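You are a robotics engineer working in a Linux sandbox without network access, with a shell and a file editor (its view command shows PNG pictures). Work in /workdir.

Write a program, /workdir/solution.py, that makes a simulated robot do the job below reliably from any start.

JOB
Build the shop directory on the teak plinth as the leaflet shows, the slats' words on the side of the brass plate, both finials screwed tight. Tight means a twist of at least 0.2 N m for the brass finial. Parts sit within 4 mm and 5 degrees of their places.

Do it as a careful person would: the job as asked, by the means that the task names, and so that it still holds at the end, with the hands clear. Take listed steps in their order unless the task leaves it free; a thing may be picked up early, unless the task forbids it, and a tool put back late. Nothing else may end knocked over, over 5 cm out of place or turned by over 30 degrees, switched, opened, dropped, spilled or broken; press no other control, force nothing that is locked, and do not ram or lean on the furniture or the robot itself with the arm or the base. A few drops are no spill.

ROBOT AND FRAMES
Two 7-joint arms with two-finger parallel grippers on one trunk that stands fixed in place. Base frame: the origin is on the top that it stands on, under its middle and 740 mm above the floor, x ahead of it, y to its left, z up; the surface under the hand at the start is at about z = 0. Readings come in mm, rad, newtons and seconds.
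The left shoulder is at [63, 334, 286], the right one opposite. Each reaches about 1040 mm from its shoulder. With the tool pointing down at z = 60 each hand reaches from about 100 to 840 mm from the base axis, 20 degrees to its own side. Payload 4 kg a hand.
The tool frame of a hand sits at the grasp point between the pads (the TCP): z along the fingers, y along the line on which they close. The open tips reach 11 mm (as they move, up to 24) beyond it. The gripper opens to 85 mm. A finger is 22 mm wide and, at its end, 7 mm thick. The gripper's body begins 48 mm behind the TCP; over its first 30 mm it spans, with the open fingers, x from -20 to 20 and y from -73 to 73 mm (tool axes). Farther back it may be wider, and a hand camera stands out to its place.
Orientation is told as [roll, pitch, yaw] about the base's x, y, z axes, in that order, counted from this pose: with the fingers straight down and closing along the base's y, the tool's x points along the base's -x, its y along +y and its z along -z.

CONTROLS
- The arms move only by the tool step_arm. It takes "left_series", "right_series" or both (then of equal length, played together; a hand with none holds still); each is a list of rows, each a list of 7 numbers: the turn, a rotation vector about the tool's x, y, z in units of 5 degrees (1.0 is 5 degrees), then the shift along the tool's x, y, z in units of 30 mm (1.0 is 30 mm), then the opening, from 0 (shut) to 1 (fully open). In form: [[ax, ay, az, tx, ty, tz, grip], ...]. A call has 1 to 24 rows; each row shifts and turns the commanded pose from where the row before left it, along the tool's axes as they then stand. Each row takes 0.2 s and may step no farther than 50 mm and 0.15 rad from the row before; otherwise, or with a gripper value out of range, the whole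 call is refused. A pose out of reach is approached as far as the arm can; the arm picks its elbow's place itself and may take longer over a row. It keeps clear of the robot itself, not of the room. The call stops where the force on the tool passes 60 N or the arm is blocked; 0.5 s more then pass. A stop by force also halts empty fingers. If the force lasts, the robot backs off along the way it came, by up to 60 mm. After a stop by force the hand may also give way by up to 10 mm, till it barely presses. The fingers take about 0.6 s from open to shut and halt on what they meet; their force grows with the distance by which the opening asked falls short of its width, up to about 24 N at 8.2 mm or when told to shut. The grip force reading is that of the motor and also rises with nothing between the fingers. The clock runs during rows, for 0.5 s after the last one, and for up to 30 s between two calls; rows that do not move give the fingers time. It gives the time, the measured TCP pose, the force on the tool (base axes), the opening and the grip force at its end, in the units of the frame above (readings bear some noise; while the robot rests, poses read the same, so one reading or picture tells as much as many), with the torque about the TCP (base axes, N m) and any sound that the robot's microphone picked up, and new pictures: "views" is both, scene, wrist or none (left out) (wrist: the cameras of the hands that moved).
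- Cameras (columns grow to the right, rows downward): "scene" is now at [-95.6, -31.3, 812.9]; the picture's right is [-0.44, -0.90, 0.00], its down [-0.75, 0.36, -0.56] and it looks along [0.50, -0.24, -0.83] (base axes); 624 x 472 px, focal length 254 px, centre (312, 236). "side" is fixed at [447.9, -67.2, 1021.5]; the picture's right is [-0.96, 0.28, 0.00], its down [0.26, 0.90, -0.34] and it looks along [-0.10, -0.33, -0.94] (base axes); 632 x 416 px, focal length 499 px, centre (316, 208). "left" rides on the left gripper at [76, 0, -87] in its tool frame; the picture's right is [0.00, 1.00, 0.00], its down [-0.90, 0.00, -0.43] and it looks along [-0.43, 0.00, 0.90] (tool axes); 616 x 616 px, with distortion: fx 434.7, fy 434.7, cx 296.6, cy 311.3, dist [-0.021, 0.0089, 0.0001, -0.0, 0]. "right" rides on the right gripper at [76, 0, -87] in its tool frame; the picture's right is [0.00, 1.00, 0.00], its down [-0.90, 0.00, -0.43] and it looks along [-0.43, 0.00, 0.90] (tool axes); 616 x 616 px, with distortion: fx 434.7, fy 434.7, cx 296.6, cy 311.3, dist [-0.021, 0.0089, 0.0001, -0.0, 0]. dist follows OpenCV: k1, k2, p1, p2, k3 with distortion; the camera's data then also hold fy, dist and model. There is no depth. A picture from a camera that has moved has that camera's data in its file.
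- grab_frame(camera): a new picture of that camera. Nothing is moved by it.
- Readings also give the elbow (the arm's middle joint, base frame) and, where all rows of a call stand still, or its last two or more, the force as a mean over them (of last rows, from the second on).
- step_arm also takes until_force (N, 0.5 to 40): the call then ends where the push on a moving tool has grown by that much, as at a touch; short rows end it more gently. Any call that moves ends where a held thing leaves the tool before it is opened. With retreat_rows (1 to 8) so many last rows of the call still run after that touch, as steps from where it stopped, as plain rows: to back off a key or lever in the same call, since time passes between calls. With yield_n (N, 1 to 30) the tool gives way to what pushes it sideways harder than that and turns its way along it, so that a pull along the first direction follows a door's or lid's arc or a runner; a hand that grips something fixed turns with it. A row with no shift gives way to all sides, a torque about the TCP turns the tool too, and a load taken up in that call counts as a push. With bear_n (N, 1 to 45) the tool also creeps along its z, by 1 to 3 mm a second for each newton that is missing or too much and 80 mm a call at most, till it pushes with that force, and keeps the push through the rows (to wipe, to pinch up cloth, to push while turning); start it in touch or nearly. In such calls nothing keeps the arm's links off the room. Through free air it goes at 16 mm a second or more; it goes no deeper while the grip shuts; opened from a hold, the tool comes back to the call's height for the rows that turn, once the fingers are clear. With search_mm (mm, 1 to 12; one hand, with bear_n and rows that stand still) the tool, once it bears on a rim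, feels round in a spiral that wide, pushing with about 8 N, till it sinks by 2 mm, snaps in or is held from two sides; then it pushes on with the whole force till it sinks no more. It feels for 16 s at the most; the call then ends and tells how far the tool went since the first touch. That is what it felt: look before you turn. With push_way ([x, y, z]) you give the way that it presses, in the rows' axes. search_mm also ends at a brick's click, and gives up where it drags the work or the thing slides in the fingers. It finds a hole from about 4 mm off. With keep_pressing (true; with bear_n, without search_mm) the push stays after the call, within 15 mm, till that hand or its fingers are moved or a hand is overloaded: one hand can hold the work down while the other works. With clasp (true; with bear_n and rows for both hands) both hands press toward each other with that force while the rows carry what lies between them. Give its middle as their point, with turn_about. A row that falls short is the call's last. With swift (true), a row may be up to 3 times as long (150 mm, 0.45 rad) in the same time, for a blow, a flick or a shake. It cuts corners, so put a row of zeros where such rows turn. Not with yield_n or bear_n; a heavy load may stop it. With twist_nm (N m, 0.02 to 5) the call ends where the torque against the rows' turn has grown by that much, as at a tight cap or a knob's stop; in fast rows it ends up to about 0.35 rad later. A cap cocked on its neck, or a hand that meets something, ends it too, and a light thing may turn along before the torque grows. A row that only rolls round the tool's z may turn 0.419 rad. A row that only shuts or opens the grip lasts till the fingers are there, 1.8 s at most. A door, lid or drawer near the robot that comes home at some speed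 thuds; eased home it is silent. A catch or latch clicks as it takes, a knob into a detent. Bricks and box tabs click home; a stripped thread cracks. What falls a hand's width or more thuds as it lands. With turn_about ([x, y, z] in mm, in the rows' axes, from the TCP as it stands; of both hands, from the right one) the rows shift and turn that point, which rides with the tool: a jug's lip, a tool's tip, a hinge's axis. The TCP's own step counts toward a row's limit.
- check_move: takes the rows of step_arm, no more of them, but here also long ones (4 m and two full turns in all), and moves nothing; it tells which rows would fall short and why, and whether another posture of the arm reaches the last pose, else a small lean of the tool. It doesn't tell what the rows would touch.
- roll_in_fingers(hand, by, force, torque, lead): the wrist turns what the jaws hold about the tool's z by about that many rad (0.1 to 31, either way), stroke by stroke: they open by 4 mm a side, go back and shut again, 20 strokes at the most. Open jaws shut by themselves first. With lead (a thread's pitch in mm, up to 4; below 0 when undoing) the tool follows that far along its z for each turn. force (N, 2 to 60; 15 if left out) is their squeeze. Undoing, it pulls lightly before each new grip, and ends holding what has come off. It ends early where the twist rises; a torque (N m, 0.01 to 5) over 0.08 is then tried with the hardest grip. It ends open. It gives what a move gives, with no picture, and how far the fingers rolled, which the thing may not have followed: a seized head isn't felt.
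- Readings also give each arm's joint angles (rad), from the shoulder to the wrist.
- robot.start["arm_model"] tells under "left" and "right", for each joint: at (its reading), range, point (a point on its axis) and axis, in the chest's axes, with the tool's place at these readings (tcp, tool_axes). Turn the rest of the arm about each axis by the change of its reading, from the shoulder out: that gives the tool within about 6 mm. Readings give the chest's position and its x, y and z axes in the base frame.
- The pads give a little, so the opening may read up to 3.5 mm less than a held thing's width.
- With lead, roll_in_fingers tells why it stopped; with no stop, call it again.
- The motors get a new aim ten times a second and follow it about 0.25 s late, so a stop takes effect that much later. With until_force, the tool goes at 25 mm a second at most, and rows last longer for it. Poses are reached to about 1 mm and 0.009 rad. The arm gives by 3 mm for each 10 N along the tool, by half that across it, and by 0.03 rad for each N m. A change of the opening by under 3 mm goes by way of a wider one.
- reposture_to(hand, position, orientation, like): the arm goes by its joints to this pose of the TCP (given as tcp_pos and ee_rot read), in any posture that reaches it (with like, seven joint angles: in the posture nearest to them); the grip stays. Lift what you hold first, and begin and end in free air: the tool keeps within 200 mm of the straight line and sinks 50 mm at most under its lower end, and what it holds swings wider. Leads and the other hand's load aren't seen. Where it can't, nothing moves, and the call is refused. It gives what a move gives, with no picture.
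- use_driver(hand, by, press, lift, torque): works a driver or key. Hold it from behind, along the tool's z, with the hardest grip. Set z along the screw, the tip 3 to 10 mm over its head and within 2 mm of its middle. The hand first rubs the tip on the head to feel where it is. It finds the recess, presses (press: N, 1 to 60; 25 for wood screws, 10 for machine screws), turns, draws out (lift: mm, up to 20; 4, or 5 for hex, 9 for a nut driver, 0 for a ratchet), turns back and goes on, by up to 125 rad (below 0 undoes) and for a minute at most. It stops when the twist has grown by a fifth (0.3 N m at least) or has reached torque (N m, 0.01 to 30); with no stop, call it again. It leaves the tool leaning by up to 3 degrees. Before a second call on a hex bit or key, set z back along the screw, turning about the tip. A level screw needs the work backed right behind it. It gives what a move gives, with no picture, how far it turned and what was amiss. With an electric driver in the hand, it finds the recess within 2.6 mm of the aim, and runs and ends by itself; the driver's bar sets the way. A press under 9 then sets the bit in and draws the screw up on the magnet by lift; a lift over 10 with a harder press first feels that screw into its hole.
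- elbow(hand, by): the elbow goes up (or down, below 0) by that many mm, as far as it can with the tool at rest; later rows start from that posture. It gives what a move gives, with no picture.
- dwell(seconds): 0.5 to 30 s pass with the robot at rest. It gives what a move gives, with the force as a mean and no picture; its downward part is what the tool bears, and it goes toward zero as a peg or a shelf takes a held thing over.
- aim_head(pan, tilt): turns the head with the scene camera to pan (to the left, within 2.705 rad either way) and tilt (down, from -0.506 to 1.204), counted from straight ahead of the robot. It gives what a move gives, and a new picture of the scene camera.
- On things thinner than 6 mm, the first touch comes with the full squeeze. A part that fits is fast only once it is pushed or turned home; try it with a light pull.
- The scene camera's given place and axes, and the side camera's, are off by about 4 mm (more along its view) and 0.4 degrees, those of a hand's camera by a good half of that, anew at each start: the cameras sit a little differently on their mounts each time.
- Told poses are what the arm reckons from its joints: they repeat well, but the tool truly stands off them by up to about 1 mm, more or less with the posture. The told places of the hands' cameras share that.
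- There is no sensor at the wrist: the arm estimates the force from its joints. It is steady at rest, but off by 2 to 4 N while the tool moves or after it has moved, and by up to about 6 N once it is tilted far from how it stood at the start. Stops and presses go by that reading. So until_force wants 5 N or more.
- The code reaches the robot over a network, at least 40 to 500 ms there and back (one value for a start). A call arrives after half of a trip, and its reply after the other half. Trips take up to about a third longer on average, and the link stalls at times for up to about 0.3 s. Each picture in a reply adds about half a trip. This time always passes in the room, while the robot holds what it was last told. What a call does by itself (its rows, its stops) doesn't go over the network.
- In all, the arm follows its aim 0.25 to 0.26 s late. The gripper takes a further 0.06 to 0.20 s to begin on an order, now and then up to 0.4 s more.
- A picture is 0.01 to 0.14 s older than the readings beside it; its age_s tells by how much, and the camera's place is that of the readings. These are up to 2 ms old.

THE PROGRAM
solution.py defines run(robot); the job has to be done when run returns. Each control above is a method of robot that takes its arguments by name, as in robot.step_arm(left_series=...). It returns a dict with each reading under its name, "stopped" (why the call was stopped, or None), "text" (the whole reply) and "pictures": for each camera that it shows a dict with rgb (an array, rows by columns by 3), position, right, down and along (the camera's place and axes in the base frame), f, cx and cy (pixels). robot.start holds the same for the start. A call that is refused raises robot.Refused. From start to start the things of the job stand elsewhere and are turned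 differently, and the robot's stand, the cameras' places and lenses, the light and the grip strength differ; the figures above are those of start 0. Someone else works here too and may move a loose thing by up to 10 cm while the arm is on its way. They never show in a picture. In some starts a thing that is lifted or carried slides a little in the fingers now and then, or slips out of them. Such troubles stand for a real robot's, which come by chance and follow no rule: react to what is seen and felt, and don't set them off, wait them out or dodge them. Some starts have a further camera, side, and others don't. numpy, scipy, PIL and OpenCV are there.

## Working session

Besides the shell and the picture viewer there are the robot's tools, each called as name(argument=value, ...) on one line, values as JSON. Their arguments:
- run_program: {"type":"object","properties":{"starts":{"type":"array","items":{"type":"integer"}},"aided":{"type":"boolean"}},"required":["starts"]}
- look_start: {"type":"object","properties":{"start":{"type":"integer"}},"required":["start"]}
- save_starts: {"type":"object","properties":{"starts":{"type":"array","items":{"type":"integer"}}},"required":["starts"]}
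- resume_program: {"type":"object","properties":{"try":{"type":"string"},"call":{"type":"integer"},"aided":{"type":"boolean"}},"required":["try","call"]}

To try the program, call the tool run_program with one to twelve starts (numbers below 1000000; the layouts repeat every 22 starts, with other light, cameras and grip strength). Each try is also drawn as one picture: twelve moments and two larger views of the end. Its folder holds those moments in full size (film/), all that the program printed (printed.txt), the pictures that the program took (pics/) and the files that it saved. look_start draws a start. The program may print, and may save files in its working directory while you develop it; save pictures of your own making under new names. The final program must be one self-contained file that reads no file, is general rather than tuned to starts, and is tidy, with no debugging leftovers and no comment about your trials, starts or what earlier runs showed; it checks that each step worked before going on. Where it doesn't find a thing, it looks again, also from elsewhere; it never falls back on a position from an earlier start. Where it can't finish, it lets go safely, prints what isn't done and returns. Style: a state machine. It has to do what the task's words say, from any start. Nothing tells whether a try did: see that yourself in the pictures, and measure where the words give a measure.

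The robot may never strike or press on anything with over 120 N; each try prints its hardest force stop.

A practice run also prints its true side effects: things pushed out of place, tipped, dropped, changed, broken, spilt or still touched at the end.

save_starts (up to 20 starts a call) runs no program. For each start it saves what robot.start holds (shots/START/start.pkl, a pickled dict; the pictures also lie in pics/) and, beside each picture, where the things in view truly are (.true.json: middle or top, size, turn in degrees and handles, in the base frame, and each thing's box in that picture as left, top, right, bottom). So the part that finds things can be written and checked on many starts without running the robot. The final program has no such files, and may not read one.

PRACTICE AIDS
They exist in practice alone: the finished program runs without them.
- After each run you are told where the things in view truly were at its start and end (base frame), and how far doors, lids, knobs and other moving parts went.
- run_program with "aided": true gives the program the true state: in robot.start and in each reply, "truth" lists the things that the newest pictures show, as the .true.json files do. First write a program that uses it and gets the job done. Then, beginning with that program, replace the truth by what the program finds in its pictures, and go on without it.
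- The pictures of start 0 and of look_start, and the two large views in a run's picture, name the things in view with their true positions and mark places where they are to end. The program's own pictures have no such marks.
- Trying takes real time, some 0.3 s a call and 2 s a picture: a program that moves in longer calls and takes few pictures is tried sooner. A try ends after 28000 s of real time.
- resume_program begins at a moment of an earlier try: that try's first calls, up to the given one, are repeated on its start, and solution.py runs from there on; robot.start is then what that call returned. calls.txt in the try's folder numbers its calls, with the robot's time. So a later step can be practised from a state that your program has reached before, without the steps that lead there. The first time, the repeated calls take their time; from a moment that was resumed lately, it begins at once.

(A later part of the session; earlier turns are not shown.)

```bash
cd /workdir && cat src/a_geom.py src/b_view.py src/c_hand.py
```

```text
import contextlib
import copy
import enum
import functools
import itertools
import math

import cv2
import numpy as np
from scipy.ndimage import maximum_filter1d
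from scipy.spatial.distance import cdist
from scipy.spatial.transform import Rotation

# ---------------------------------------------------------------- geometry

UP = np.array([0.0, 0.0, 1.0])
TOOL_DOWN = np.diag([-1.0, 1.0, -1.0])


def vec(*values):
    return np.array(values, float)


def norm(v):
    return float(np.linalg.norm(v))


def unit(v):
    return np.asarray(v, float) / norm(v)


def wrap(angle, period=2 * math.pi):
    return (angle + period / 2) % period - period / 2


def heading(v):
    return math.atan2(v[1], v[0])


def direction(yaw):
    return vec(math.cos(yaw), math.sin(yaw), 0)


def at_height(point, z):
    return vec(point[0], point[1], z)


def angle_between(a, b):
    return math.acos(max(-1.0, min(1.0, float(np.dot(a, b)) / (norm(a) * norm(b)))))


def hexagons(spacing, rings):
    """The origin and rings of evenly spaced level points around it, the nearest first."""
    steps = [(a, b) for a, b in itertools.product(range(-rings, rings + 1), repeat=2) if abs(a + b) <= rings]
    points = [spacing * (a * direction(0) + b * direction(math.pi / 3)) for a, b in steps]
    return sorted(points, key=lambda point: (round(norm(point), 3), heading(point)))


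def turn(rotvec):
    return cv2.Rodrigues(np.array(rotvec, float))[0]


def turn_onto(a, b):
    """The smallest turn that lays the direction a along b."""
    axis = np.cross(a, b)
    if norm(axis) < 1e-6:
        axis = np.cross(a, np.roll(a, 1) * [1, 2, 3])
    return turn(unit(axis) * angle_between(a, b))


def rotvec_of(matrix):
    return Rotation.from_matrix(matrix).as_rotvec()


class Pose:
    """A rigid frame: origin p in mm and axes R as columns."""

    def __init__(self, p=(0, 0, 0), R=None):
        self.p = np.array(p, float)
        self.R = np.eye(3) if R is None else np.array(R, float)

    @staticmethod
    def upright(p, yaw):
        return Pose(p, turn(UP * yaw))

    def __matmul__(self, other):
        if isinstance(other, Pose):
            return Pose(self.p + self.R @ other.p, self.R @ other.R)
        return np.asarray(other, float) @ self.R.T + self.p

    def inverse(self):
        return Pose(-self.R.T @ self.p, self.R.T)

    def shifted(self, by):
        return Pose(self.p + by, self.R)

    def nudged(self, step):
        """Moved by a shift (mm) and a rotation vector, both along its own axes."""
        return self @ Pose(step[:3], turn(step[3:]))

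    def turned(self, rotvec, about):
        """Turned by a rotation vector about a point, both in the parent frame."""
        R = turn(rotvec)
        return Pose(about + R @ (self.p - about), R @ self.R)

    def toward(self, other, share):
        return Pose(self.p + share * (other.p - self.p), turn(share * rotvec_of(other.R @ self.R.T)) @ self.R)

    def backed(self, by):
        """Drawn back along its own z."""
        return self.shifted(-by * self.R[:, 2])

    def angle_to(self, other):
        return math.acos(max(-1.0, min(1.0, (np.sum(self.R * other.R) - 1) / 2)))

    @property
    def top(self):
        """The one of its six axis directions that points most nearly up."""
        axis = np.abs(self.R[2]).argmax()
        return np.eye(3)[axis] * np.sign(self.R[2, axis])

    @property
    def tilt(self):
        return angle_between(self.R @ self.top, UP)

    def levelled(self):
        return Pose(self.p, turn_onto(self.R @ self.top, UP) @ self.R)

    @property
    def yaw(self):
        return heading(self.R[:, 0])

    @property
    def lean(self):
        """For a tool: how far its fingers point from straight down."""
        return angle_between(self.R[:, 2], -UP)


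def tool_down(p, side, lean=0.0):
    """A tool pose with the fingers down and the camera toward the heading side.

    A positive lean swings the wrist away from the camera, which then looks more steeply down.
    """
    return Pose(p, turn(UP * (side + math.pi)) @ TOOL_DOWN @ turn([0, lean, 0]))


# ---------------------------------------------------------------- pictures

CAMERA_TILT = math.asin(0.4304)
CAMERA_MOUNT = Pose([76, 0, -87], np.array([
    [0, 1, 0],
    [-math.cos(CAMERA_TILT), 0, -math.sin(CAMERA_TILT)],
    [-math.sin(CAMERA_TILT), 0, math.cos(CAMERA_TILT)]]).T)

TABLE_HUE = vec(0.31, -0.32)


def above(value, edge, blur=0.03):
    return np.clip((value - edge) / (2 * blur) + 0.5, 0, 1)


def hue_and_level(rgb):
    """The logarithms of red and blue against green, and of green itself."""
    level = np.log(cv2.GaussianBlur(rgb, (0, 0), 0.9) + 4)
    return level[..., [0, 2]] - level[..., 1:2], level[..., 1]


def commonest_hue(hues, guess, reach):
    bins = np.arange(-reach, reach + 0.005, 0.01)
    counts = cv2.GaussianBlur(np.histogram2d(*(hues - guess).T, (bins, bins))[0], (0, 0), 1.5)
    if counts.sum() <= 0.08 * len(hues):
        return guess
    return guess + bins[list(np.unravel_index(counts.argmax(), counts.shape))] + 0.005


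def colour_maps(rgb, free, table_hue):
    """How much each pixel looks like each colour, from 0 to 1. The table serves as the grey card."""
    hue, level = hue_and_level(rgb)
    hue = hue - commonest_hue(hue[free > 0], table_hue, 0.04)
    bare = 1 - above(np.linalg.norm(hue, axis=2), 0.06, 0.015)
    light = level - np.median(level[bare * free >= min(0.5, (bare * free).max())])
    red, blue = hue[..., 0] + TABLE_HUE[0], hue[..., 1] + TABLE_HUE[1]
    grey = 1 - above(np.hypot(red - 0.02, blue), 0.15)
    maps = {
        "bare": bare,
        "grey": grey,
        "white": grey * above(light, 0.1, 0.2),
        "black": grey * (1 - above(light, 0.35, 0.1)),
        "red": above(red, 0.36) * above(blue, -0.2),
        "yellow": above(-blue, 0.45) * (1 - above(red, 0.3)),
        "green": above(-red, 0.1) * (1 - above(blue, 0.0)),
        "blue": above(blue, 0.13) * (1 - above(red, 0.05)),
        "brass": above(-blue - 0.6 * red, 0.38, 0.05) * above(red, 0.05),
        "teak": np.maximum(above(blue, -0.27) * above(-blue, 0.04) * above(red, 0.16) * (1 - above(red, 0.38)),
                           above(red, 0.42) * above(-blue, 0.25) * above(-light, 0.4, 0.1)),
        "pine": above(-hue[..., 0], 0.04, 0.015) * above(hue[..., 0], -0.14) * (1 - above(abs(hue[..., 1]), 0.12)),
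        "light": light,
    }
    return {name: np.asarray(image, np.float32) for name, image in maps.items()}


class View:
    """A picture with its camera. A hand camera's view also knows the tool's pose."""

    def __init__(self, picture, mount=None, opening=None, table_hue=TABLE_HUE):
        self.table_hue = table_hue
        self.rgb = np.asarray(picture["rgb"], np.float32)[..., :3]
        axes = np.array([picture["right"], picture["down"], picture["along"]], float).T
        self.camera = Pose(picture["position"], turn(rotvec_of(axes)))
        self.focal = vec(picture["f"], picture.get("fy", picture["f"]))
        self.centre = vec(picture["cx"], picture["cy"])
        self.dist = np.array(picture.get("dist", np.zeros(5)), float)
        self.tone = cv2.GaussianBlur(np.log(self.rgb + 20), (0, 0), 0.6)
        self.free = np.ones(self.rgb.shape[:2], np.float32)
        if mount is not None:
            self.tool = self.camera @ CAMERA_MOUNT.inverse()
            self.camera = self.tool @ mount
            if opening is not None:
                for corners in finger_hulls(opening):
                    self.hide(self.tool @ corners)

    def maps(self):
        return colour_maps(self.rgb, self.free, self.table_hue)

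    def from_tool(self):
        """The same view with the tool's frame in place of the room's."""
        view = copy.copy(self)
        view.camera = self.tool.inverse() @ self.camera
        return view

    def project(self, points):
        local = (np.asarray(points, float) - self.camera.p) @ self.camera.R
        xy = local[..., :2] / np.maximum(local[..., 2:], 1e-3)
        r2 = np.minimum((xy ** 2).sum(-1, keepdims=True), 4.0)
        return self.centre + self.focal * xy * (1 + self.dist[0] * r2 + self.dist[1] * r2 ** 2)

    def ray(self, pixel):
        bent = (np.asarray(pixel, float) - self.centre) / self.focal
        xy = bent
        for _ in range(3):
            r2 = xy @ xy
            xy = bent / (1 + self.dist[0] * r2 + self.dist[1] * r2 ** 2)
        return unit(self.camera.R @ [xy[0], xy[1], 1])

    def on_level(self, pixel, z):
        ray = self.ray(pixel)
        return self.camera.p + ray * (z - self.camera.p[2]) / ray[2]

    def hide(self, corners):
        """Leaves out of all measurements what a convex body covers."""
        pixels = np.clip(self.project(corners), -5000, 5000).astype(np.int32)
        cv2.fillConvexPoly(self.free, cv2.convexHull(pixels), 0.0)

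    def sample(self, image, pixels):
        pixels = np.clip(pixels, -5000, 5000).astype(np.float32)
        grid = pixels.reshape(-1, pixels.shape[-2], 2)
        values = cv2.remap(image, grid[..., 0], grid[..., 1], cv2.INTER_LINEAR)
        return values.reshape(pixels.shape[:-1] + image.shape[2:])

    def read(self, colour, points):
        """A colour map's values at points in the room, and which of these are in sight."""
        pixels = self.project(points)
        return self.sample(self.maps[colour], pixels), self.sample(self.free, pixels) > 0.99


class Edges:
    """Straight edges of a part, cut into pieces of a few points each."""

    POINTS = 6

    def __init__(self, segments, piece=8.0, dark=0):
        """Each segment is (start, end), followed by the normals of the faces that may show it.

        With dark = 1 the picture is known to get darker along the last normal, with -1 lighter.
        """
        points, along, faces = [], [], []
        for start, end, *normals in segments:
            start, end = np.array(start, float), np.array(end, float)
            count = max(1, round(norm(end - start) / piece))
            share = (np.arange(count * self.POINTS) + 0.5) / (count * self.POINTS)
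            points.append((start + share[:, None] * (end - start)).reshape(count, self.POINTS, 3))
            along += [unit(end - start)] * count
            faces += [[normals[0], normals[-1]] if normals else np.zeros((2, 3))] * count
        self.points = np.concatenate(points)
        self.along = np.array(along)
        self.faces = np.array(faces, float)
        self.darker = dark * self.faces[:, 1]

    def __add__(self, other):
        both = copy.copy(self)
        for name in ("points", "along", "faces", "darker"):
            setattr(both, name, np.concatenate([getattr(self, name), getattr(other, name)]))
        return both

    def facing(self, eye):
        sight = eye - self.points.mean(1)
        sight /= np.linalg.norm(sight, axis=1, keepdims=True)
        return (np.einsum("nkj,nj->nk", self.faces, sight).max(1) > 0.03) | ~self.faces.any((1, 2))


def edge_profiles(view, edges, pose, reach):
    """For each piece in sight: its index, its normal in the picture and the contrast along that."""
    points = pose @ edges.points
    pixels = view.project(points)
    along, darker = (view.project(points.mean(1) + 0.1 * way @ pose.R.T) - view.project(points.mean(1))
                     for way in (edges.along, edges.darker))
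    normal = along[:, ::-1] * [1, -1] / (np.linalg.norm(along, axis=1, keepdims=True) + 1e-9)
    shown = (view.sample(view.free, pixels).min(1) > 0.99) & edges.facing(pose.inverse() @ view.camera.p)
    index = np.flatnonzero(shown)
    offsets = np.arange(-2 * round(reach) - 4, 2 * round(reach) + 5) / 2
    if not len(index):
        return index, normal[index], offsets[2:-2], np.zeros((0, len(offsets) - 4))
    probes = pixels[index, :, None] + normal[index, None, None] * offsets[:, None]
    profile = view.sample(view.tone, probes).mean(1)
    usable = view.sample(view.free, probes).min(1) > 0.99
    step = profile[:, 4:] - profile[:, :-4]
    right_way = np.sign((darker * normal).sum(1))[index, None] * step.sum(2) <= 0
    contrast = np.linalg.norm(step, axis=2) * (usable[:, 4:] & usable[:, :-4] & right_way)
    return index, normal[index], offsets[2:-2], contrast


def edge_score(views, edges, pose, reach=1):
    """How well the pictures bear out the edges at a pose, from 0 to 1."""
    contrast = np.concatenate([edge_profiles(view, edges, pose, reach)[3].max(1, initial=0) for view in views])
    return float(np.tanh(contrast / 0.25).sum() / max(len(contrast), 4))


def fit_edges(views, edges, pose, sigma, reaches=(6, 4, 2, 2), faint=0.04):
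    """Pulls a pose onto the edges in the pictures.

    sigma tells how far each of the six freedoms (along the part's axes) may go; 0 locks it.
    Returns the pose and the share of the pieces in sight that lie on an edge.
    """
    sigma = np.array(sigma, float)
    loose = np.flatnonzero(sigma)
    basis = np.eye(6)[:, loose] * sigma[loose]
    state = np.zeros(len(loose))
    middles = edges.points.mean(1)
    share = 0.0
    for reach in reaches:
        current = pose.nudged(basis @ state)
        slopes, gaps, weights = [], [], []
        for view in views:
            index, normal, offsets, contrast = edge_profiles(view, edges, current, reach)
            if not len(index):
                continue
            inner = contrast[:, 1:-1]
            peaks = (inner >= contrast[:, :-2]) & (inner >= contrast[:, 2:])
            appeal = np.sqrt(inner) * peaks * np.exp(-0.5 * (offsets[1:-1] / reach) ** 2)
            best = appeal.argmax(1) + 1
            before, top, after = (contrast[np.arange(len(index)), best + k] for k in (-1, 0, 1))
            found = (appeal.max(1) > 0) & (top > faint)
            gaps.append(offsets[best] + 0.25 * (after - before) / (2 * top - before - after + 1e-6) * found)
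            weights.append(found * np.tanh(top / (4 * faint)))
            here = view.project(current @ middles[index])
            slopes.append(np.stack([
                ((view.project(pose.nudged(basis @ (state + 0.01 * e)) @ middles[index]) - here)
                 * normal).sum(1) / 0.01 for e in np.eye(len(loose))], 1))
        if not gaps:
            return pose, 0.0
        slopes, gaps, weights = np.concatenate(slopes), np.concatenate(gaps), np.concatenate(weights)
        step = np.zeros(len(loose))
        for scale in np.geomspace(reach, max(0.5, reach / 6), 8):
            trust = weights / (1 + ((gaps - slopes @ step) / scale) ** 2) ** 2 / 0.5 ** 2
            step = np.linalg.solve(slopes.T @ (slopes * trust[:, None]) + np.eye(len(loose)),
                                   slopes.T @ (trust * gaps) - state)
        state += step
        share = float(((np.abs(gaps - slopes @ step) < 1.0) & (weights > 0)).mean())
    return pose.nudged(basis @ state), share


# ---------------------------------------------------------------- the gripper as its camera sees it

FULL_OPENING = 85.2


def box(xs, ys, zs):
    return np.array(list(itertools.product(xs, ys, zs)), float)


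def tip_reach(opening):
    """How far the fingertips stand beyond the TCP."""
    return float(np.interp(opening, [0, 22, 45, 65, FULL_OPENING], [24, 23.8, 21.8, 17.8, 10.6]))


def finger_hulls(opening):
    """Convex bodies, in the tool frame, that cover the gripper with a small margin."""
    tip, gap = tip_reach(opening), opening / 2
    hulls = [box([-22, 22], [-40, 40], [-48, -80])]
    for side in (-1, 1):
        hulls.append(box([-12, 12], [side * (gap - 0.8), side * (gap + 8)], [tip + 0.5, tip - 40]))
        hulls.append(box([-9, 9], [side * (gap + 6), side * (gap + 15)], [tip - 4, tip - 45]))
        hulls.append(np.vstack([box([-20, 20], [side * (gap + 1), side * (gap + 30)], [tip - 38]),
                                box([-20, 20], [side * 3, side * 75], [-75])]))
    return hulls


def pad_edges():
    """The edges of the fully open pads, in the tool frame."""
    segments = []
    for side in (-1, 1):
        face, rubber, back = (side * (FULL_OPENING / 2 + depth) for depth in (0, 1.37, 6.48))
        segments += [((7, face, 10.64), (-7, face, 10.64)),
                     ((-11, face, 4), (-11, face, -19)),
                     ((11, back, 3), (11, back, -25)),
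                     ((11, rubber, 6), (11, rubber, -25)),
                     ((8.43, rubber, 10.64), (8.43, back - side * 0.5, 10.64)),
                     ((11, rubber + side * 0.6, -26.9), (11, back - side * 0.5, -26.9))]
    return Edges(segments, 4)


def find_mount(picture):
    """The camera's true place on its hand, from a picture of the open pads, or None."""
    view, pads = View(picture, CAMERA_MOUNT), pad_edges()
    shifts = itertools.product(np.arange(-7.5, 8, 1.5), np.arange(-6, 6.5, 1.0), np.arange(-10, 11, 2.0))
    guesses = sorted((view.tool.nudged(vec(*shift, 0, 0, 0)) for shift in shifts),
                     key=lambda tool: -edge_score([view], pads, tool, 1.5))
    fits = [fit_edges([view], pads, tool, [3, 3, 3, 0.004, 0.004, 0.004], (5, 3, 2, 2, 2))
            for tool in guesses[:8]]
    tool, share = max(fits, key=lambda fit: fit[1])
    return tool.inverse() @ view.camera if share > 0.85 else None


def find_table_hue(pictures, mount):
    """The hue of the table in front of the trunk, as this camera renders it."""
    spots = box(np.arange(120, 450, 6), np.arange(-480, 0, 6), [0])
    hues = []
    for picture in pictures:
        view = View(picture, mount, FULL_OPENING)
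        pixels = view.project(spots)
        hues.append(view.sample(hue_and_level(view.rgb)[0], pixels)[view.sample(view.free, pixels) > 0.99])
    return commonest_hue(np.concatenate(hues), TABLE_HUE, 0.6)


@functools.lru_cache(maxsize=None)
def hand_points(opening):
    """Points on the hand and wrist, in the tool frame, for judging clearances."""
    tip, gap = tip_reach(opening), opening / 2
    points = []
    for side in (-1, 1):
        points += [box([-9, 0, 9], [side * gap, side * (gap + 7)], [tip]),
                   box([-11, 0, 11], [side * gap, side * (gap + 7)], [tip - 5, tip - 14]),
                   box([-11, 11], [side * gap, side * (gap + 15)], [tip - 24, tip - 36]),
                   box([-20, 0, 20], [side * (gap + 10), side * (gap + 28)], [tip - 48]),
                   box([-20, 0, 20], [side * 12, side * 38, side * max(63, gap + 31)], [-48, -75])]
    points += [box([-51, -35], [-20, 0, 20], [-82, -118]),
               box([62, 80, 98], [-22, 0, 22], [-82, -113]),
               box([87], [-45, 0, 45], [-135, -162])]
    points += [[vec(0, 0, -height) + 46 * direction(k * math.pi / 4) for k in range(8)]
               for height in range(115, 370, 50)]
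    return np.vstack(points)
```

```bash
cd /workdir && cat dbg.py dev.py lg.sh ed.py build.sh mkres.py; ls runs | tail -15; nproc
```

```text
# ======== development harness (not part of the final program)
import pickle,time,traceback,builtins as _b
np.set_printoptions(precision=1,suppress=True,linewidth=200)
_log=open('log.txt','w')
def log(*a): _b.print(*a,file=_log,flush=True)
def print(*a):
    log('##',SPY.n,*a)
    if not str(a[0]).startswith('The ') or 'built' in str(a[0]): _b.print(SPY.n,*a)
def show(P): return 'None' if P is None else '%s y%.1f t%.1f %s'%(P.p,math.degrees(P.yaw),math.degrees(P.tilt),''.join('%s%s'%('+' if v>0 else '-',c) for v,c in zip(P.top,'xyz') if v))
class Spy:
    def __init__(s,robot):
        s.r=robot;s.start=robot.start;s.Refused=robot.Refused;s.n=0;s.T=[];s.last=robot.start;s.pics=0
    def __getattr__(s,k):
        f=getattr(s.r,k)
        def g(**a):
            s.n+=1
            try: r=f(**a)
            except s.Refused as e: log('   REFUSED',s.n,k,str(e)[:300]);raise
            if k=='check_move':
                if 'would fall short' in r['text']: log('   no',s.n,r['text'][:170])
                return r
            s.last=r if "time_s" in r else s.last
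            if k=='grab_frame': s.T=r.get('truth') or []
            else:
                for line in r['text'].split('\n'):
                    if not line.startswith(('time_s','left_','right_','left joints','right joints','chest','head','stopped in row','stops so far','hardest')): log('   TEXT',s.n,line[:160])
                for arm in JOB.arms:
                    if arm.side+'_series' in a or a.get('hand')==arm.side:
                        e=np.array(r[arm.side+'_elbow']);P=Pose(r[arm.side+'_tcp_pos'],Rotation.from_euler('xyz',r[arm.side+'_ee_rot']).as_matrix()@TOOL_DOWN)
                        w=unit(arm.wrist(P)-arm.shoulder);n=unit(np.cross(UP,w));d=e-arm.shoulder
                        log('   el',s.n,k[:4],arm.side,'tcp',np.round(P.p),'roll%.0f'%math.degrees(arm.roll(P)),'elbow',np.round(e),'swivel %.0f'%math.degrees(math.atan2(d@n,d@np.cross(w,n))),np.round(np.degrees(r[arm.side+'_joint angles'])))
                if r['stopped']: log('   STOP',s.n,r['stopped'][:90])
            return r
        return g
SAVED=[]
def keep(v,**k):
    SAVED.append(dict(jpg=cv2.imencode('.png',v.rgb.astype(np.uint8))[1],cam=(v.camera.p,v.camera.R),tool=(v.tool.p,v.tool.R),focal=v.focal,centre=v.centre,dist=v.dist,table_hue=v.table_hue,n=SPY.n,truth=SPY.T,**k));v.id=len(SAVED)-1
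    with open('views.pkl','ab') as f: pickle.dump(SAVED[-1],f)
    SAVED[-1]=None
def trace(cls,name,before=None,after=None):
    f=getattr(cls,name)
    def g(self,*a,**k):
        if before: before(self,*a,**k)
        r=f(self,*a,**k)
        if after: after(r,self,*a,**k)
        return r
    setattr(cls,name,g)
PP=lambda P:None if P is None else (P.p,P.R)
def _look(v,arm,*a):
    keep(v,side=arm.side,opening=arm.opening,load=arm.load and arm.load.name,held=PP(arm.held),state=JOB.state,part=JOB.part and JOB.part.name,things={t.name:PP(t.pose) for t in JOB.room.things})
    log('   view',v.id,'call',SPY.n,arm.side,arm.pose.p,'lean%.0f roll%.0f'%(math.degrees(arm.pose.lean),math.degrees(arm.roll(arm.pose))))
trace(Arm,'look',after=_look)
def snapshot(job):
    d=dict(things={t.name:(PP(t.pose),getattr(t,'fitted',0),getattr(t,'read',0),getattr(t,'handled',0),getattr(t,'tight',0)) for t in job.room.things},room={k:getattr(job.room,k) for k in('bound','claims','table','air')},
      arms={a.side:dict(mount=PP(a.mount),hue=a.table_hue,grip=a.grip,load=a.load and a.load.name,held=PP(a.held),ho=a.held_opening,aim=PP(a.aim),shoulder=a.shoulder) for a in job.arms},part=job.part and job.part.name,n=SPY.n,state=job.state)
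    d['room']['bound']=d['room']['bound'].astype(np.uint16)
    import zlib
    with open('snaps.pkl','ab') as f: pickle.dump(zlib.compress(pickle.dumps(d)),f)
for _s in State:
    if _s.name!='DONE':
        def _st(job,n=_s.name):
            if SPY.last['time_s']>TIME_CAP and n!='LEAVE': raise RuntimeError('time cap')
            job.state=n;log('== %s call %d t=%.0f cpu=%.0f %s'%(n,SPY.n,SPY.last['time_s'],time.process_time(),job.part.name if job.part else ''))
            if n in('LOCATE','RECOVER','FIND_PLINTH','REGRASP','PLAN'): snapshot(job)
        trace(Job,'on_'+_s.name.lower(),_st)
def _truth(P,th):
    p=P@(UP*11.5) if isinstance(th,Post) else P.p
    t=min([t for t in SPY.T if th.name.split()[-1] in t['name'] and 'holder' not in t['name']],key=lambda t:norm(np.array(t['centre'])-p),default=None)
    return '' if t is None else 'TRUE d%s y%.0f t%s'%(p-t['centre'],t['yaw'],t.get('tilt'))
trace(Workplace,'best_fit',after=lambda r,s,views,t,g:log('  fit',t.name,show(r[1]),'m%.2f'%r[0],'from',show(g),_truth(r[1],t)))
trace(Workplace,'take_stock',after=lambda r,s,**k:[log('  stock',t.name,show(t.pose)) for t in s.room.things])
trace(Workplace,'survey',lambda s:log('  SURVEY'))
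trace(Workplace,'pick',lambda s,a,p,g:log('  pick',a.side,p.name,'grasp',g.p,'lean%.0f'%math.degrees((p.pose@g).lean)),lambda r,s,a,p,g:log('  picked',SPY.n,a.opening))
trace(Workplace,'put_down',lambda s,a,P:log('  put',a.side,show(P),'lean%.0f'%math.degrees(a.carrying(P).lean)))
trace(Arm,'push',after=lambda r,a,g,**k:log('   push',SPY.n,a.pose.p,'short %.1f'%r,'F',np.array(SPY.last[a.side+'_contact_force']),_off(a)))
def _ml(s,v): s._h=s.right.held
trace(Job,'measure_load',_ml,lambda r,s,v:log('   load share %.2f'%r,'d',(s._h.inverse()@s.right.held).p,np.degrees(rotvec_of(s._h.R.T@s.right.held.R))))
trace(Slat,'read_words',after=lambda r,s,v:log('   read',s.name,s.read,show(s.pose)))
trace(Arm,'roll_screw',after=lambda r,a,*k:log('   rolled',SPY.n,a.pose.p,a.opening,np.array(SPY.last['right_wrist_torque'])))
trace(Job,'measure_frame',after=lambda r,s,v,p,e:log('   frame d',s.plinth.pose.R.T@(r.p-s.plinth.pose.p)))
trace(Job,'measure_socket',after=lambda r,s,v,p:log('   plinth',show(s.plinth.pose),'socket d',np.round((s.plinth.pose.inverse()@r).p,2)))
def _peck(s,touch,under,m,d): s._pk=(touch,s.right.held@(-UP*under));log('   peck touch',touch.p)
trace(Job,'peck',_peck,lambda r,s,*a:(log('   pecked',r),setattr(s,'_pk',None)))
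def _off(a):
    if getattr(JOB,'_pk',None):
        t,p=JOB._pk;d=(a.pose@p-t@p);c=unit(at_height(t.R[:,0],0));return 'foot cam%.2f side%.2f dz%.1f'%(d@c,d@np.cross(UP,c),d[2])
    return ''
trace(Arm,'steer',after=lambda r,a,g,p:log('   steered',SPY.n,_off(a)))
trace(Stud,'find',after=lambda r,s,v,g:log('   stud',r and (g.inverse()@r).p))
trace(Workplace,'nudge',lambda s,p:log('  NUDGE?'),lambda r,s,p:log('  nudged',r,show(p.pose)))
trace(Arm,'hop',after=lambda r,a,g,rel:log('   hop',SPY.n,a.side,r,g.p,'lean%.0f'%math.degrees(g.lean)))
trace(Workplace,'draw_back',lambda s,a:log('  DRAW BACK',a.side))
trace(Workplace,'start_afresh',lambda s,a:log('  AFRESH',a.side))
def restore(job,d):
    P=lambda x:None if x is None else Pose(*x)
    by={t.name:t for t in job.room.things}
    for k,(p,f,r,*e) in d['things'].items(): by[k].pose,by[k].fitted,by[k].read,by[k].handled,by[k].tight=P(p),f,r,*(e or (1,0))
    for k,v in d['room'].items(): setattr(job.room,k,v)
    job.room.bound=job.room.bound.astype(np.float32)
    if 'explained' in d['room']: job.room.claims={'old':d['room']['explained']}
    for a in job.arms:
        e=d['arms'][a.side];a.mount,a.table_hue,a.grip,a.load,a.held,a.held_opening,a.aim,a.shoulder=P(e['mount']),e['hue'],e['grip'],by.get(e['load']),P(e['held']),e['ho'],P(e['aim']),e['shoulder']
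    job.part=by.get(d['part']);job.stock_taken=True;SPY.n=d['n']
RESUME=None
TIME_CAP=2300
def experiment(job): pass
def run(robot):
    global SPY,JOB
    if RESUME and 'arm_model' not in robot.start: robot.start.update({'arm_model':{s:{'point':[0,[0,0,0]]} for s in('left','right')}})
    SPY=Spy(robot);JOB=Job(SPY);JOB.state=''
    try:
        if RESUME and robot.start['time_s']>0:
            import zlib,base64
            d=pickle.loads(zlib.decompress(base64.b64decode(RESUME)));restore(JOB,d)
            JOB.on_take_stock=lambda:experiment(JOB) or State[d['state']]
        JOB.run()
    except Exception:
        log(traceback.format_exc());_b.print(traceback.format_exc()[-600:])
    log('END call',SPY.n,'t',SPY.last['time_s'],'cpu',time.process_time())
import glob,pickle,re,zlib,sys,time
for f in sorted(glob.glob('src/*.py')): exec(compile((open('src/a_geom.py').read().split('# ---')[0] if 0 else '')+open(f).read(),f,'exec'))
from mont import mont
D=math.radians
np.set_printoptions(precision=2,suppress=True,linewidth=170)
def stream(f):
    with open(f,'rb') as h:
        while True:
            try: yield pickle.load(h)
            except EOFError: return
PO=lambda x:None if x is None else Pose(*x)
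def mk(d):
    v=View.__new__(View);v.rgb=(cv2.imdecode(d['jpg'],1) if 'jpg' in d else d['rgb']).astype(np.float32);v.camera=Pose(*d['cam']);v.tool=Pose(*d['tool']);v.focal=d['focal'];v.centre=d['centre'];v.dist=d['dist']
    v.table_hue=d.get('table_hue',TABLE_HUE);v.tone=cv2.GaussianBlur(np.log(v.rgb+20),(0,0),0.6);v.free=np.ones(v.rgb.shape[:2],np.float32);v.x=d
    if 'free' in d: v.free=d['free'].astype(np.float32)
    else:
        for c in finger_hulls(d['opening']): v.hide(v.tool@c)
    v.things={k:PO(p) for k,p in d.get('things',{}).items()}
    return v
def R(run): return sorted(glob.glob('runs/%s*'%run))[0]
class Views:
    def __init__(s,run): s.d=list(stream(R(run)+'/views.pkl'))
    def __getitem__(s,i): return [mk(s.d[k]) for k in i] if isinstance(i,(list,tuple,range)) else mk(s.d[i])
    def where(s,**k): return [i for i,d in enumerate(s.d) if all((b in (d[a] or '')) if isinstance(b,str) else d[a]==b for a,b in k.items())]
def snaps(run): return [pickle.loads(zlib.decompress(z)) for z in stream(R(run)+'/snaps.pkl')]
def bgr(v): return np.ascontiguousarray(v.rgb[...,::-1]).astype(np.uint8)
def draw(view,items,scale=1):
    im=bgr(view)
    if scale!=1: im=cv2.resize(im,None,fx=scale,fy=scale,interpolation=cv2.INTER_CUBIC)
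    for E,P in items:
        pts=E.points[E.facing(P.inverse()@view.camera.p)][:,::2].reshape(-1,3) if isinstance(E,Edges) else E
        for uv in view.project(P@pts):
            x,y=np.round((uv+.5)*scale-.5).astype(int)
            if 0<=x<im.shape[1] and 0<=y<im.shape[0]: im[y,x]=(0,255,0)
    return im
def crop(v,items,p,half,scale):
    im=draw(v,items,scale);c=(np.clip(v.project(p),0,615)*scale).astype(int);h=int(half*scale)
    im=cv2.copyMakeBorder(im,h,h,h,h,0);return im[c[1]:c[1]+2*h,c[0]:c[0]+2*h].copy()
class FakeRobot:
    Refused=Trouble
    start=pickle.load(open('shots/0/start.pkl','rb'))
def job_of(d):
    job=Job(FakeRobot());by={t.name:t for t in job.room.things}
    for k,(p,f,r,*e) in d['things'].items(): by[k].pose,by[k].fitted,by[k].read,by[k].handled,by[k].tight=PO(p),f,r,*(e or (1,0))
    for k,v in d['room'].items(): setattr(job.room,k,v)
    job.room.bound=job.room.bound.astype(np.float32)
    if 'explained' in d['room']: job.room.claims={'old':d['room']['explained']}
    for a in job.arms:
        e=d['arms'][a.side];a.mount,a.table_hue,a.grip,a.load,a.held,a.aim,a.shoulder=PO(e['mount']),e['hue'],e['grip'],by.get(e['load']),PO(e['held']),PO(e['aim']),e['shoulder'];a.pose=a.aim
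    job.part=by.get(d['part']);job.by=by;return job
def show(P): return 'None' if P is None else '%s y%.1f t%.1f %s'%(np.round(P.p,1),math.degrees(P.yaw),math.degrees(P.tilt),''.join('%s%s'%('+' if v>0 else '-',c) for v,c in zip(P.top,'xyz') if v))
def mapimg(job):
    h=job.room.relief().layers[0];im=cv2.applyColorMap(np.clip(np.sqrt(h/300)*255,0,255).astype(np.uint8),cv2.COLORMAP_TURBO);im[h>1000]=90
    im[(cv2.resize(job.room.table.astype(np.uint8),None,fx=4,fy=4,interpolation=0)==0)&(h==0)]=200
    return np.ascontiguousarray(im[::-1])
cols=dict(bare=(60,60,60),pine=(120,170,170),teak=(30,70,150),white=(255,255,255),black=(120,0,120),red=(0,0,255),yellow=(0,255,255),green=(0,255,0),blue=(255,0,0),brass=(0,160,255))
def paint(v):
    im=np.zeros(v.rgb.shape,np.float32)
    for k,c in cols.items():
        m=v.maps[k][...,None];im=im*(1-m)+m*np.array(c)
    return im.astype(np.uint8)
# usage: lg.sh RUN FROM_CALL TO_CALL
python - "$@" <<'P'
import sys,re,glob
f=sorted(glob.glob('runs/%s*'%sys.argv[1]))[0];a,b=int(sys.argv[2]),int(sys.argv[3]);n=0;no=0
for l in open(f+'/log.txt'):
    m=re.match(r'== \w+ call (\d+)',l)
    if m: n=int(m.group(1))
    if a<=n<b:
        if l.startswith('   no '):
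            no+=1
            if no>1: continue
            l=re.sub(r'nothing was moved|would fall short','',l)
        else:
            if no>1: print('   (%d no)'%no)
            no=0
        if l.startswith('   el ') and len(sys.argv)<5: continue
        if l.startswith('   STOP') and 'changed by as much' in l or l.startswith('== CHOOSE'): continue
        print(l.rstrip()[:175])
P
def sub(f,a,b,n=1):
    f='src/'+[x for x in __import__('os').listdir('src') if x.startswith(f)][0] if len(f)==1 else f
    s=open(f).read()
    assert s.count(a)>=1,(f,'missing',a[:60])
    assert n==0 or s.count(a)==n,(f,'count',s.count(a),a[:60])
    open(f,'w').write(s.replace(a,b))
def between(f,a,b,new):
    f='src/'+[x for x in __import__('os').listdir('src') if x.startswith(f)][0] if len(f)==1 else f
    s=open(f).read();assert s.count(a)==1,(f,s.count(a),a);i=s.index(a);j=s.index(b,i+1) if b else len(s)
    open(f,'w').write(s[:i]+new+s[j:])
# usage: build.sh [extra files...]
cat src/*.py dbg.py "$@" > solution.py; python -m py_compile solution.py
# usage: mkres.py RUN CALL -> resume.py holding the last snapshot at or before CALL
from dev import *
import base64
d=[d for d in snaps(sys.argv[1]) if d['n']<=int(sys.argv[2])][-1]
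open('resume.py','w').write('RESUME=%r\n'%base64.b64encode(zlib.compress(pickle.dumps(d))).decode());print(R(sys.argv[1]),'call',d['n'],d['state'],d['part'])
024_start14
024_start30
024_start9
025_start14
025_start25
025_start26
025_start29
025_start30
025_start34
025_start35
025_start39
025_start41
025_start42
025_start54
025_start62
2
```

```bash
cd /workdir && sh lg.sh 025_start14 950 1400 | cut -c1-170 | head -150
```

```text
== LOCATE call 956 t=1637 cpu=42 first finial
   view 131 call 960 right [  18.9 -897.3   75.2] lean6 roll-53
   view 132 call 963 right [  -7.2 -894.4   76. ] lean6 roll53
  fit first finial [   5.4 -905.6   12. ] y0.0 t0.0 +z m0.90 from [   5. -905.   12.] y90.0 t0.0 +z TRUE d[-0.6 -0.6  0. ] y-121 t0
== PLAN call 963 t=1647 cpu=43 first finial
   no 964 right hand : row 11 (row 11: the arm would meet the robot's body; short by 29.0 mm and 0.0 rad; no clear posture reaches the last pose from here; it does
   (6 no)
== REGRASP call 969 t=1647 cpu=43 first finial
  pick right first finial grasp [ 0.   0.  13.4] lean0
   view 133 call 974 right [   5.6 -905.5   85.2] lean0 roll5
   push 977 [   5.4 -905.4   25.4] short 0.0 F [-1.5 -1.7 -1. ]
  picked 979 26.4
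  put right [ -55. -905.   12.] y-22.5 t0.0 +z lean0
   push 982 [ -54.7 -905.3   25.4] short 0.9 F [ 0.3 -1.   1.5]
== LOCATE call 984 t=1671 cpu=43 first finial
   view 134 call 988 right [ -41.  -898.7   75.9] lean6 roll-53
   view 135 call 991 right [ -65.9 -893.2   75.6] lean6 roll53
  fit first finial [ -54.6 -905.6   12. ] y-2.7 t0.0 +z m0.89 from [ -55. -905.   12.] y-22.5 t0.0 +z TRUE d[-0.6  0.4  0. ] y-145 t0
== PLAN call 991 t=1680 cpu=44 first finial
   no 992 right hand : row 11 (row 11: the arm would meet the robot's body; short by 29.0 mm and 0.0 rad; no clear posture reaches the last pose from here; it does
   (6 no)
== REGRASP call 997 t=1680 cpu=44 first finial
  pick right first finial grasp [ 0.   0.  13.4] lean0
   view 136 call 1002 right [ -53.8 -905.1   85.3] lean0 roll9
   push 1005 [ -55.  -904.6   25.4] short 0.0 F [-0.4 -1.   0.5]
  picked 1007 26.4
  put right [ -85. -845.   12.] y-22.5 t0.0 +z lean0
   push 1010 [ -84.9 -844.5   25.8] short 1.2 F [-1.6 -1.6  0.3]
== LOCATE call 1012 t=1704 cpu=44 first finial
   view 137 call 1016 right [ -70.5 -839.5   75.7] lean6 roll-53
   view 138 call 1019 right [ -94.7 -833.    75.5] lean6 roll53
  fit first finial [ -84.7 -844.8   12. ] y13.0 t0.0 +z m0.90 from [ -85. -845.   12.] y-22.5 t0.0 +z TRUE d[0.3 0.2 0. ] y-169 t0
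== PLAN call 1019 t=1714 cpu=45 first finial
   no 1020 right hand : row 11 (row 11: the arm would meet the robot's body; short by 26.0 mm and 0.0 rad; no clear posture reaches the last pose from here; it does
   (6 no)
== REGRASP call 1025 t=1714 cpu=45 first finial
  pick right first finial grasp [ 0.   0.  13.4] lean0
   view 139 call 1030 right [ -84.  -844.6   85.4] lean0 roll-1
   push 1033 [ -84.8 -845.    25.1] short -0.3 F [-1.5 -1.5 -1.6]
  picked 1035 26.4
  put right [ -85. -905.   12.] y67.5 t0.0 +z lean0
   push 1038 [ -85.  -905.2   25.2] short 0.9 F [-1.   0.3  0.8]
== LOCATE call 1040 t=1738 cpu=45 first finial
   view 140 call 1044 right [ -70.3 -899.5   75.5] lean6 roll-53
   view 141 call 1047 right [ -95.3 -893.6   75.3] lean6 roll53
  fit first finial [ -84.9 -905.1   12. ] y11.3 t0.0 +z m0.89 from [ -85. -905.   12.] y67.5 t0.0 +z TRUE d[ 0.1 -0.1  0. ] y-174 t0
== PLAN call 1047 t=1747 cpu=46 first finial
   no 1048 right hand : row 11 (row 11: the arm would meet the robot's body; short by 29.0 mm and 0.0 rad; no clear posture reaches the last pose from here; it does
   (6 no)
== REGRASP call 1053 t=1747 cpu=46 first finial
  pick right first finial grasp [ 0.   0.  13.4] lean0
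   view 142 call 1058 right [ -84.5 -904.8   85.1] lean0 roll-4
   push 1061 [ -85.2 -905.    25. ] short -0.4 F [-1.7 -2.2  0.5]
  picked 1063 26.4
  put right [ -85. -845.   12.] y67.5 t0.0 +z lean0
   push 1066 [ -85.  -845.2   25.5] short 1.4 F [ 0.2 -1.3  0.7]
== LOCATE call 1068 t=1771 cpu=46 first finial
   view 143 call 1072 right [ -69.9 -839.8   75.4] lean6 roll-53
   view 144 call 1075 right [ -94.6 -832.6   74.7] lean6 roll53
  fit first finial [ -84.8 -845.7   12. ] y6.7 t0.0 +z m0.89 from [ -85. -845.   12.] y67.5 t0.0 +z TRUE d[0.2 0.3 0. ] y-177 t0
== PLAN call 1075 t=1780 cpu=47 first finial
   no 1076 right hand : row 11 (row 11: the arm would meet the robot's body; short by 28.0 mm and 0.0 rad; no clear posture reaches the last pose from here; it does
   (6 no)
== REGRASP call 1081 t=1780 cpu=47 first finial
  pick right first finial grasp [ 0.   0.  13.4] lean0
   view 145 call 1086 right [ -84.9 -845.7   85.3] lean0 roll-8
   push 1089 [ -85.2 -845.9   25.5] short 0.1 F [-0.3 -1.9 -1.2]
  picked 1091 26.4
  put right [ -55. -905.   12.] y67.5 t0.0 +z lean0
   push 1094 [ -55.4 -905.3   25.6] short 1.0 F [-0.4 -3.1 -1.1]
== LOCATE call 1096 t=1805 cpu=47 first finial
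   view 146 call 1100 right [ -40.7 -898.8   75.5] lean6 roll-53
   view 147 call 1103 right [ -65.3 -892.9   75.6] lean6 roll53
  fit first finial [ -55.1 -904.8   12. ] y43.6 t0.0 +z m0.89 from [ -55. -905.   12.] y67.5 t0.0 +z TRUE d[-0.1  0.2  0. ] y-175 t0
== PLAN call 1103 t=1814 cpu=48 first finial
   no 1104 right hand : row 11 (row 11: the arm would meet the robot's body; short by 29.0 mm and 0.0 rad; no clear posture reaches the last pose from here; it does
   (6 no)
== REGRASP call 1109 t=1814 cpu=48 first finial
  pick right first finial grasp [ 0.   0.  13.4] lean0
   view 148 call 1114 right [ -55.1 -904.9   85.6] lean0 roll-5
   push 1117 [ -55.  -903.8   25.1] short -0.3 F [ 0.5 -1.6 -0.4]
  picked 1119 26.4
  put right [   5. -905.   12.] y90.0 t0.0 +z lean0
   push 1122 [   5.  -904.4   25.4] short 1.1 F [-0.9 -1.   0.8]
== LOCATE call 1124 t=1838 cpu=48 first finial
   view 149 call 1128 right [  18.3 -897.1   75.2] lean6 roll-53
   view 150 call 1131 right [  -6.2 -894.8   75.3] lean6 roll53
  fit first finial [   5.1 -905.4   12. ] y-2.5 t0.0 +z m0.90 from [   5. -905.   12.] y90.0 t0.0 +z TRUE d[ 0.1 -0.4  0. ] y-154 t0
== PLAN call 1131 t=1848 cpu=49 first finial
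   no 1132 right hand : row 11 (row 11: the arm would meet the robot's body; short by 28.0 mm and 0.0 rad; no clear posture reaches the last pose from here; it does
   (6 no)
== REGRASP call 1137 t=1848 cpu=49 first finial
  pick right first finial grasp [ 0.   0.  13.4] lean0
   view 151 call 1142 right [   5.7 -905.4   85.5] lean0 roll3
   push 1145 [   5.1 -904.6   25.6] short 0.2 F [-0.8 -2.4  0. ]
  picked 1147 26.4
  put right [ -55. -905.   12.] y-22.5 t0.0 +z lean0
   push 1150 [ -54.9 -904.7   25.9] short 1.0 F [-1.3 -1.   2.1]
== LOCATE call 1152 t=1872 cpu=49 first finial
   view 152 call 1156 right [ -40.9 -898.7   75.6] lean6 roll-53
   view 153 call 1159 right [ -65.6 -893.4   75.5] lean6 roll53
  fit first finial [ -55.3 -905.6   12. ] y-57.2 t0.0 +z m0.89 from [ -55. -905.   12.] y-22.5 t0.0 +z TRUE d[-0.3  0.4  0. ] y-176 t0
== PLAN call 1159 t=1881 cpu=50 first finial
   no 1160 right hand : row 11 (row 11: the arm would meet the robot's body; short by 26.0 mm and 0.0 rad; no clear posture reaches the last pose from here; it does
   (6 no)
== REGRASP call 1165 t=1881 cpu=50 first finial
  pick right first finial grasp [ 0.   0.  13.4] lean0
   view 154 call 1170 right [ -55.1 -905.5   85.5] lean0 roll14
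   push 1173 [ -55.4 -905.6   25.3] short -0.1 F [-0.1 -1.8  0.9]
  picked 1175 26.8
  put right [   5. -905.   12.] y0.0 t0.0 +z lean0
   push 1178 [   4.9 -904.9   25.3] short 0.9 F [ 1.3 -0.7  2.6]
== LOCATE call 1180 t=1905 cpu=50 first finial
   view 155 call 1184 right [  18.2 -897.2   75.4] lean6 roll-53
   view 156 call 1187 right [  -6.8 -894.8   75.3] lean6 roll53
  fit first finial [   5.4 -905.2   12. ] y-0.4 t0.0 +z m0.90 from [   5. -905.   12.] y0.0 t0.0 +z TRUE d[ 0.4 -0.2  0. ] y178 t0
== PLAN call 1187 t=1914 cpu=51 first finial
   no 1188 right hand : row 11 (row 11: the arm would meet the robot's body; short by 29.0 mm and 0.0 rad; no clear posture reaches the last pose from here; it does
   (6 no)
== REGRASP call 1193 t=1914 cpu=51 first finial
  pick right first finial grasp [ 0.   0.  13.4] lean0
   view 157 call 1198 right [   5.1 -905.5   85.7] lean0 roll5
   push 1201 [   5.3 -905.2   25.2] short -0.2 F [ 1.4 -0.4 -0.9]
  picked 1203 26.8
  put right [ -55. -905.   12.] y-22.5 t0.0 +z lean0
   push 1206 [ -54.8 -905.1   25.3] short 1.0 F [-0.6 -2.2  1.7]
== LOCATE call 1208 t=1939 cpu=52 first finial
   view 158 call 1212 right [ -40.8 -898.1   74.9] lean6 roll-53
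   view 159 call 1215 right [ -65.8 -893.5   75.5] lean6 roll53
  fit first finial [ -54.5 -904.9   12. ] y-2.5 t0.0 +z m0.89 from [ -55. -905.   12.] y-22.5 t0.0 +z TRUE d[-0.5  0.1  0. ] y151 t0
== PLAN call 1215 t=1948 cpu=52 first finial
   no 1216 right hand : row 11 (row 11: the arm would meet the robot's body; short by 29.0 mm and 0.0 rad; no clear posture reaches the last pose from here; it does
   (6 no)
== REGRASP call 1221 t=1948 cpu=52 first finial
  pick right first finial grasp [ 0.   0.  13.4] lean0
   view 160 call 1226 right [ -54.5 -905.2   85.8] lean0 roll9
   push 1229 [ -54.4 -904.8   25.6] short 0.2 F [-0.9 -1.4 -0.3]
  picked 1231 26.4
  put right [ -85. -845.   12.] y-22.5 t0.0 +z lean0
   push 1234 [ -84.9 -844.9   25.4] short 1.0 F [-0.3 -2.2  2.7]
== LOCATE call 1236 t=1971 cpu=53 first finial
   view 161 call 1240 right [ -69.8 -839.2   75.1] lean6 roll-53
   view 162 call 1243 right [ -94.9 -833.4   75.1] lean6 roll53
  fit first finial [ -85.1 -845.5   12. ] y37.5 t0.0 +z m0.89 from [ -85. -845.   12.] y-22.5 t0.0 +z TRUE d[-0.1  0.5  0. ] y129 t0
== PLAN call 1243 t=1981 cpu=53 first finial
   no 1244 right hand : row 11 (row 11: the arm would meet the robot's body; short by 29.0 mm and 0.0 rad; no clear posture reaches the last pose from here; it does
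   (6 no)
== REGRASP call 1249 t=1981 cpu=54 first finial
  pick right first finial grasp [ 0.   0.  13.4] lean0
   view 163 call 1254 right [ -84.8 -845.    85.6] lean0 roll-7
```

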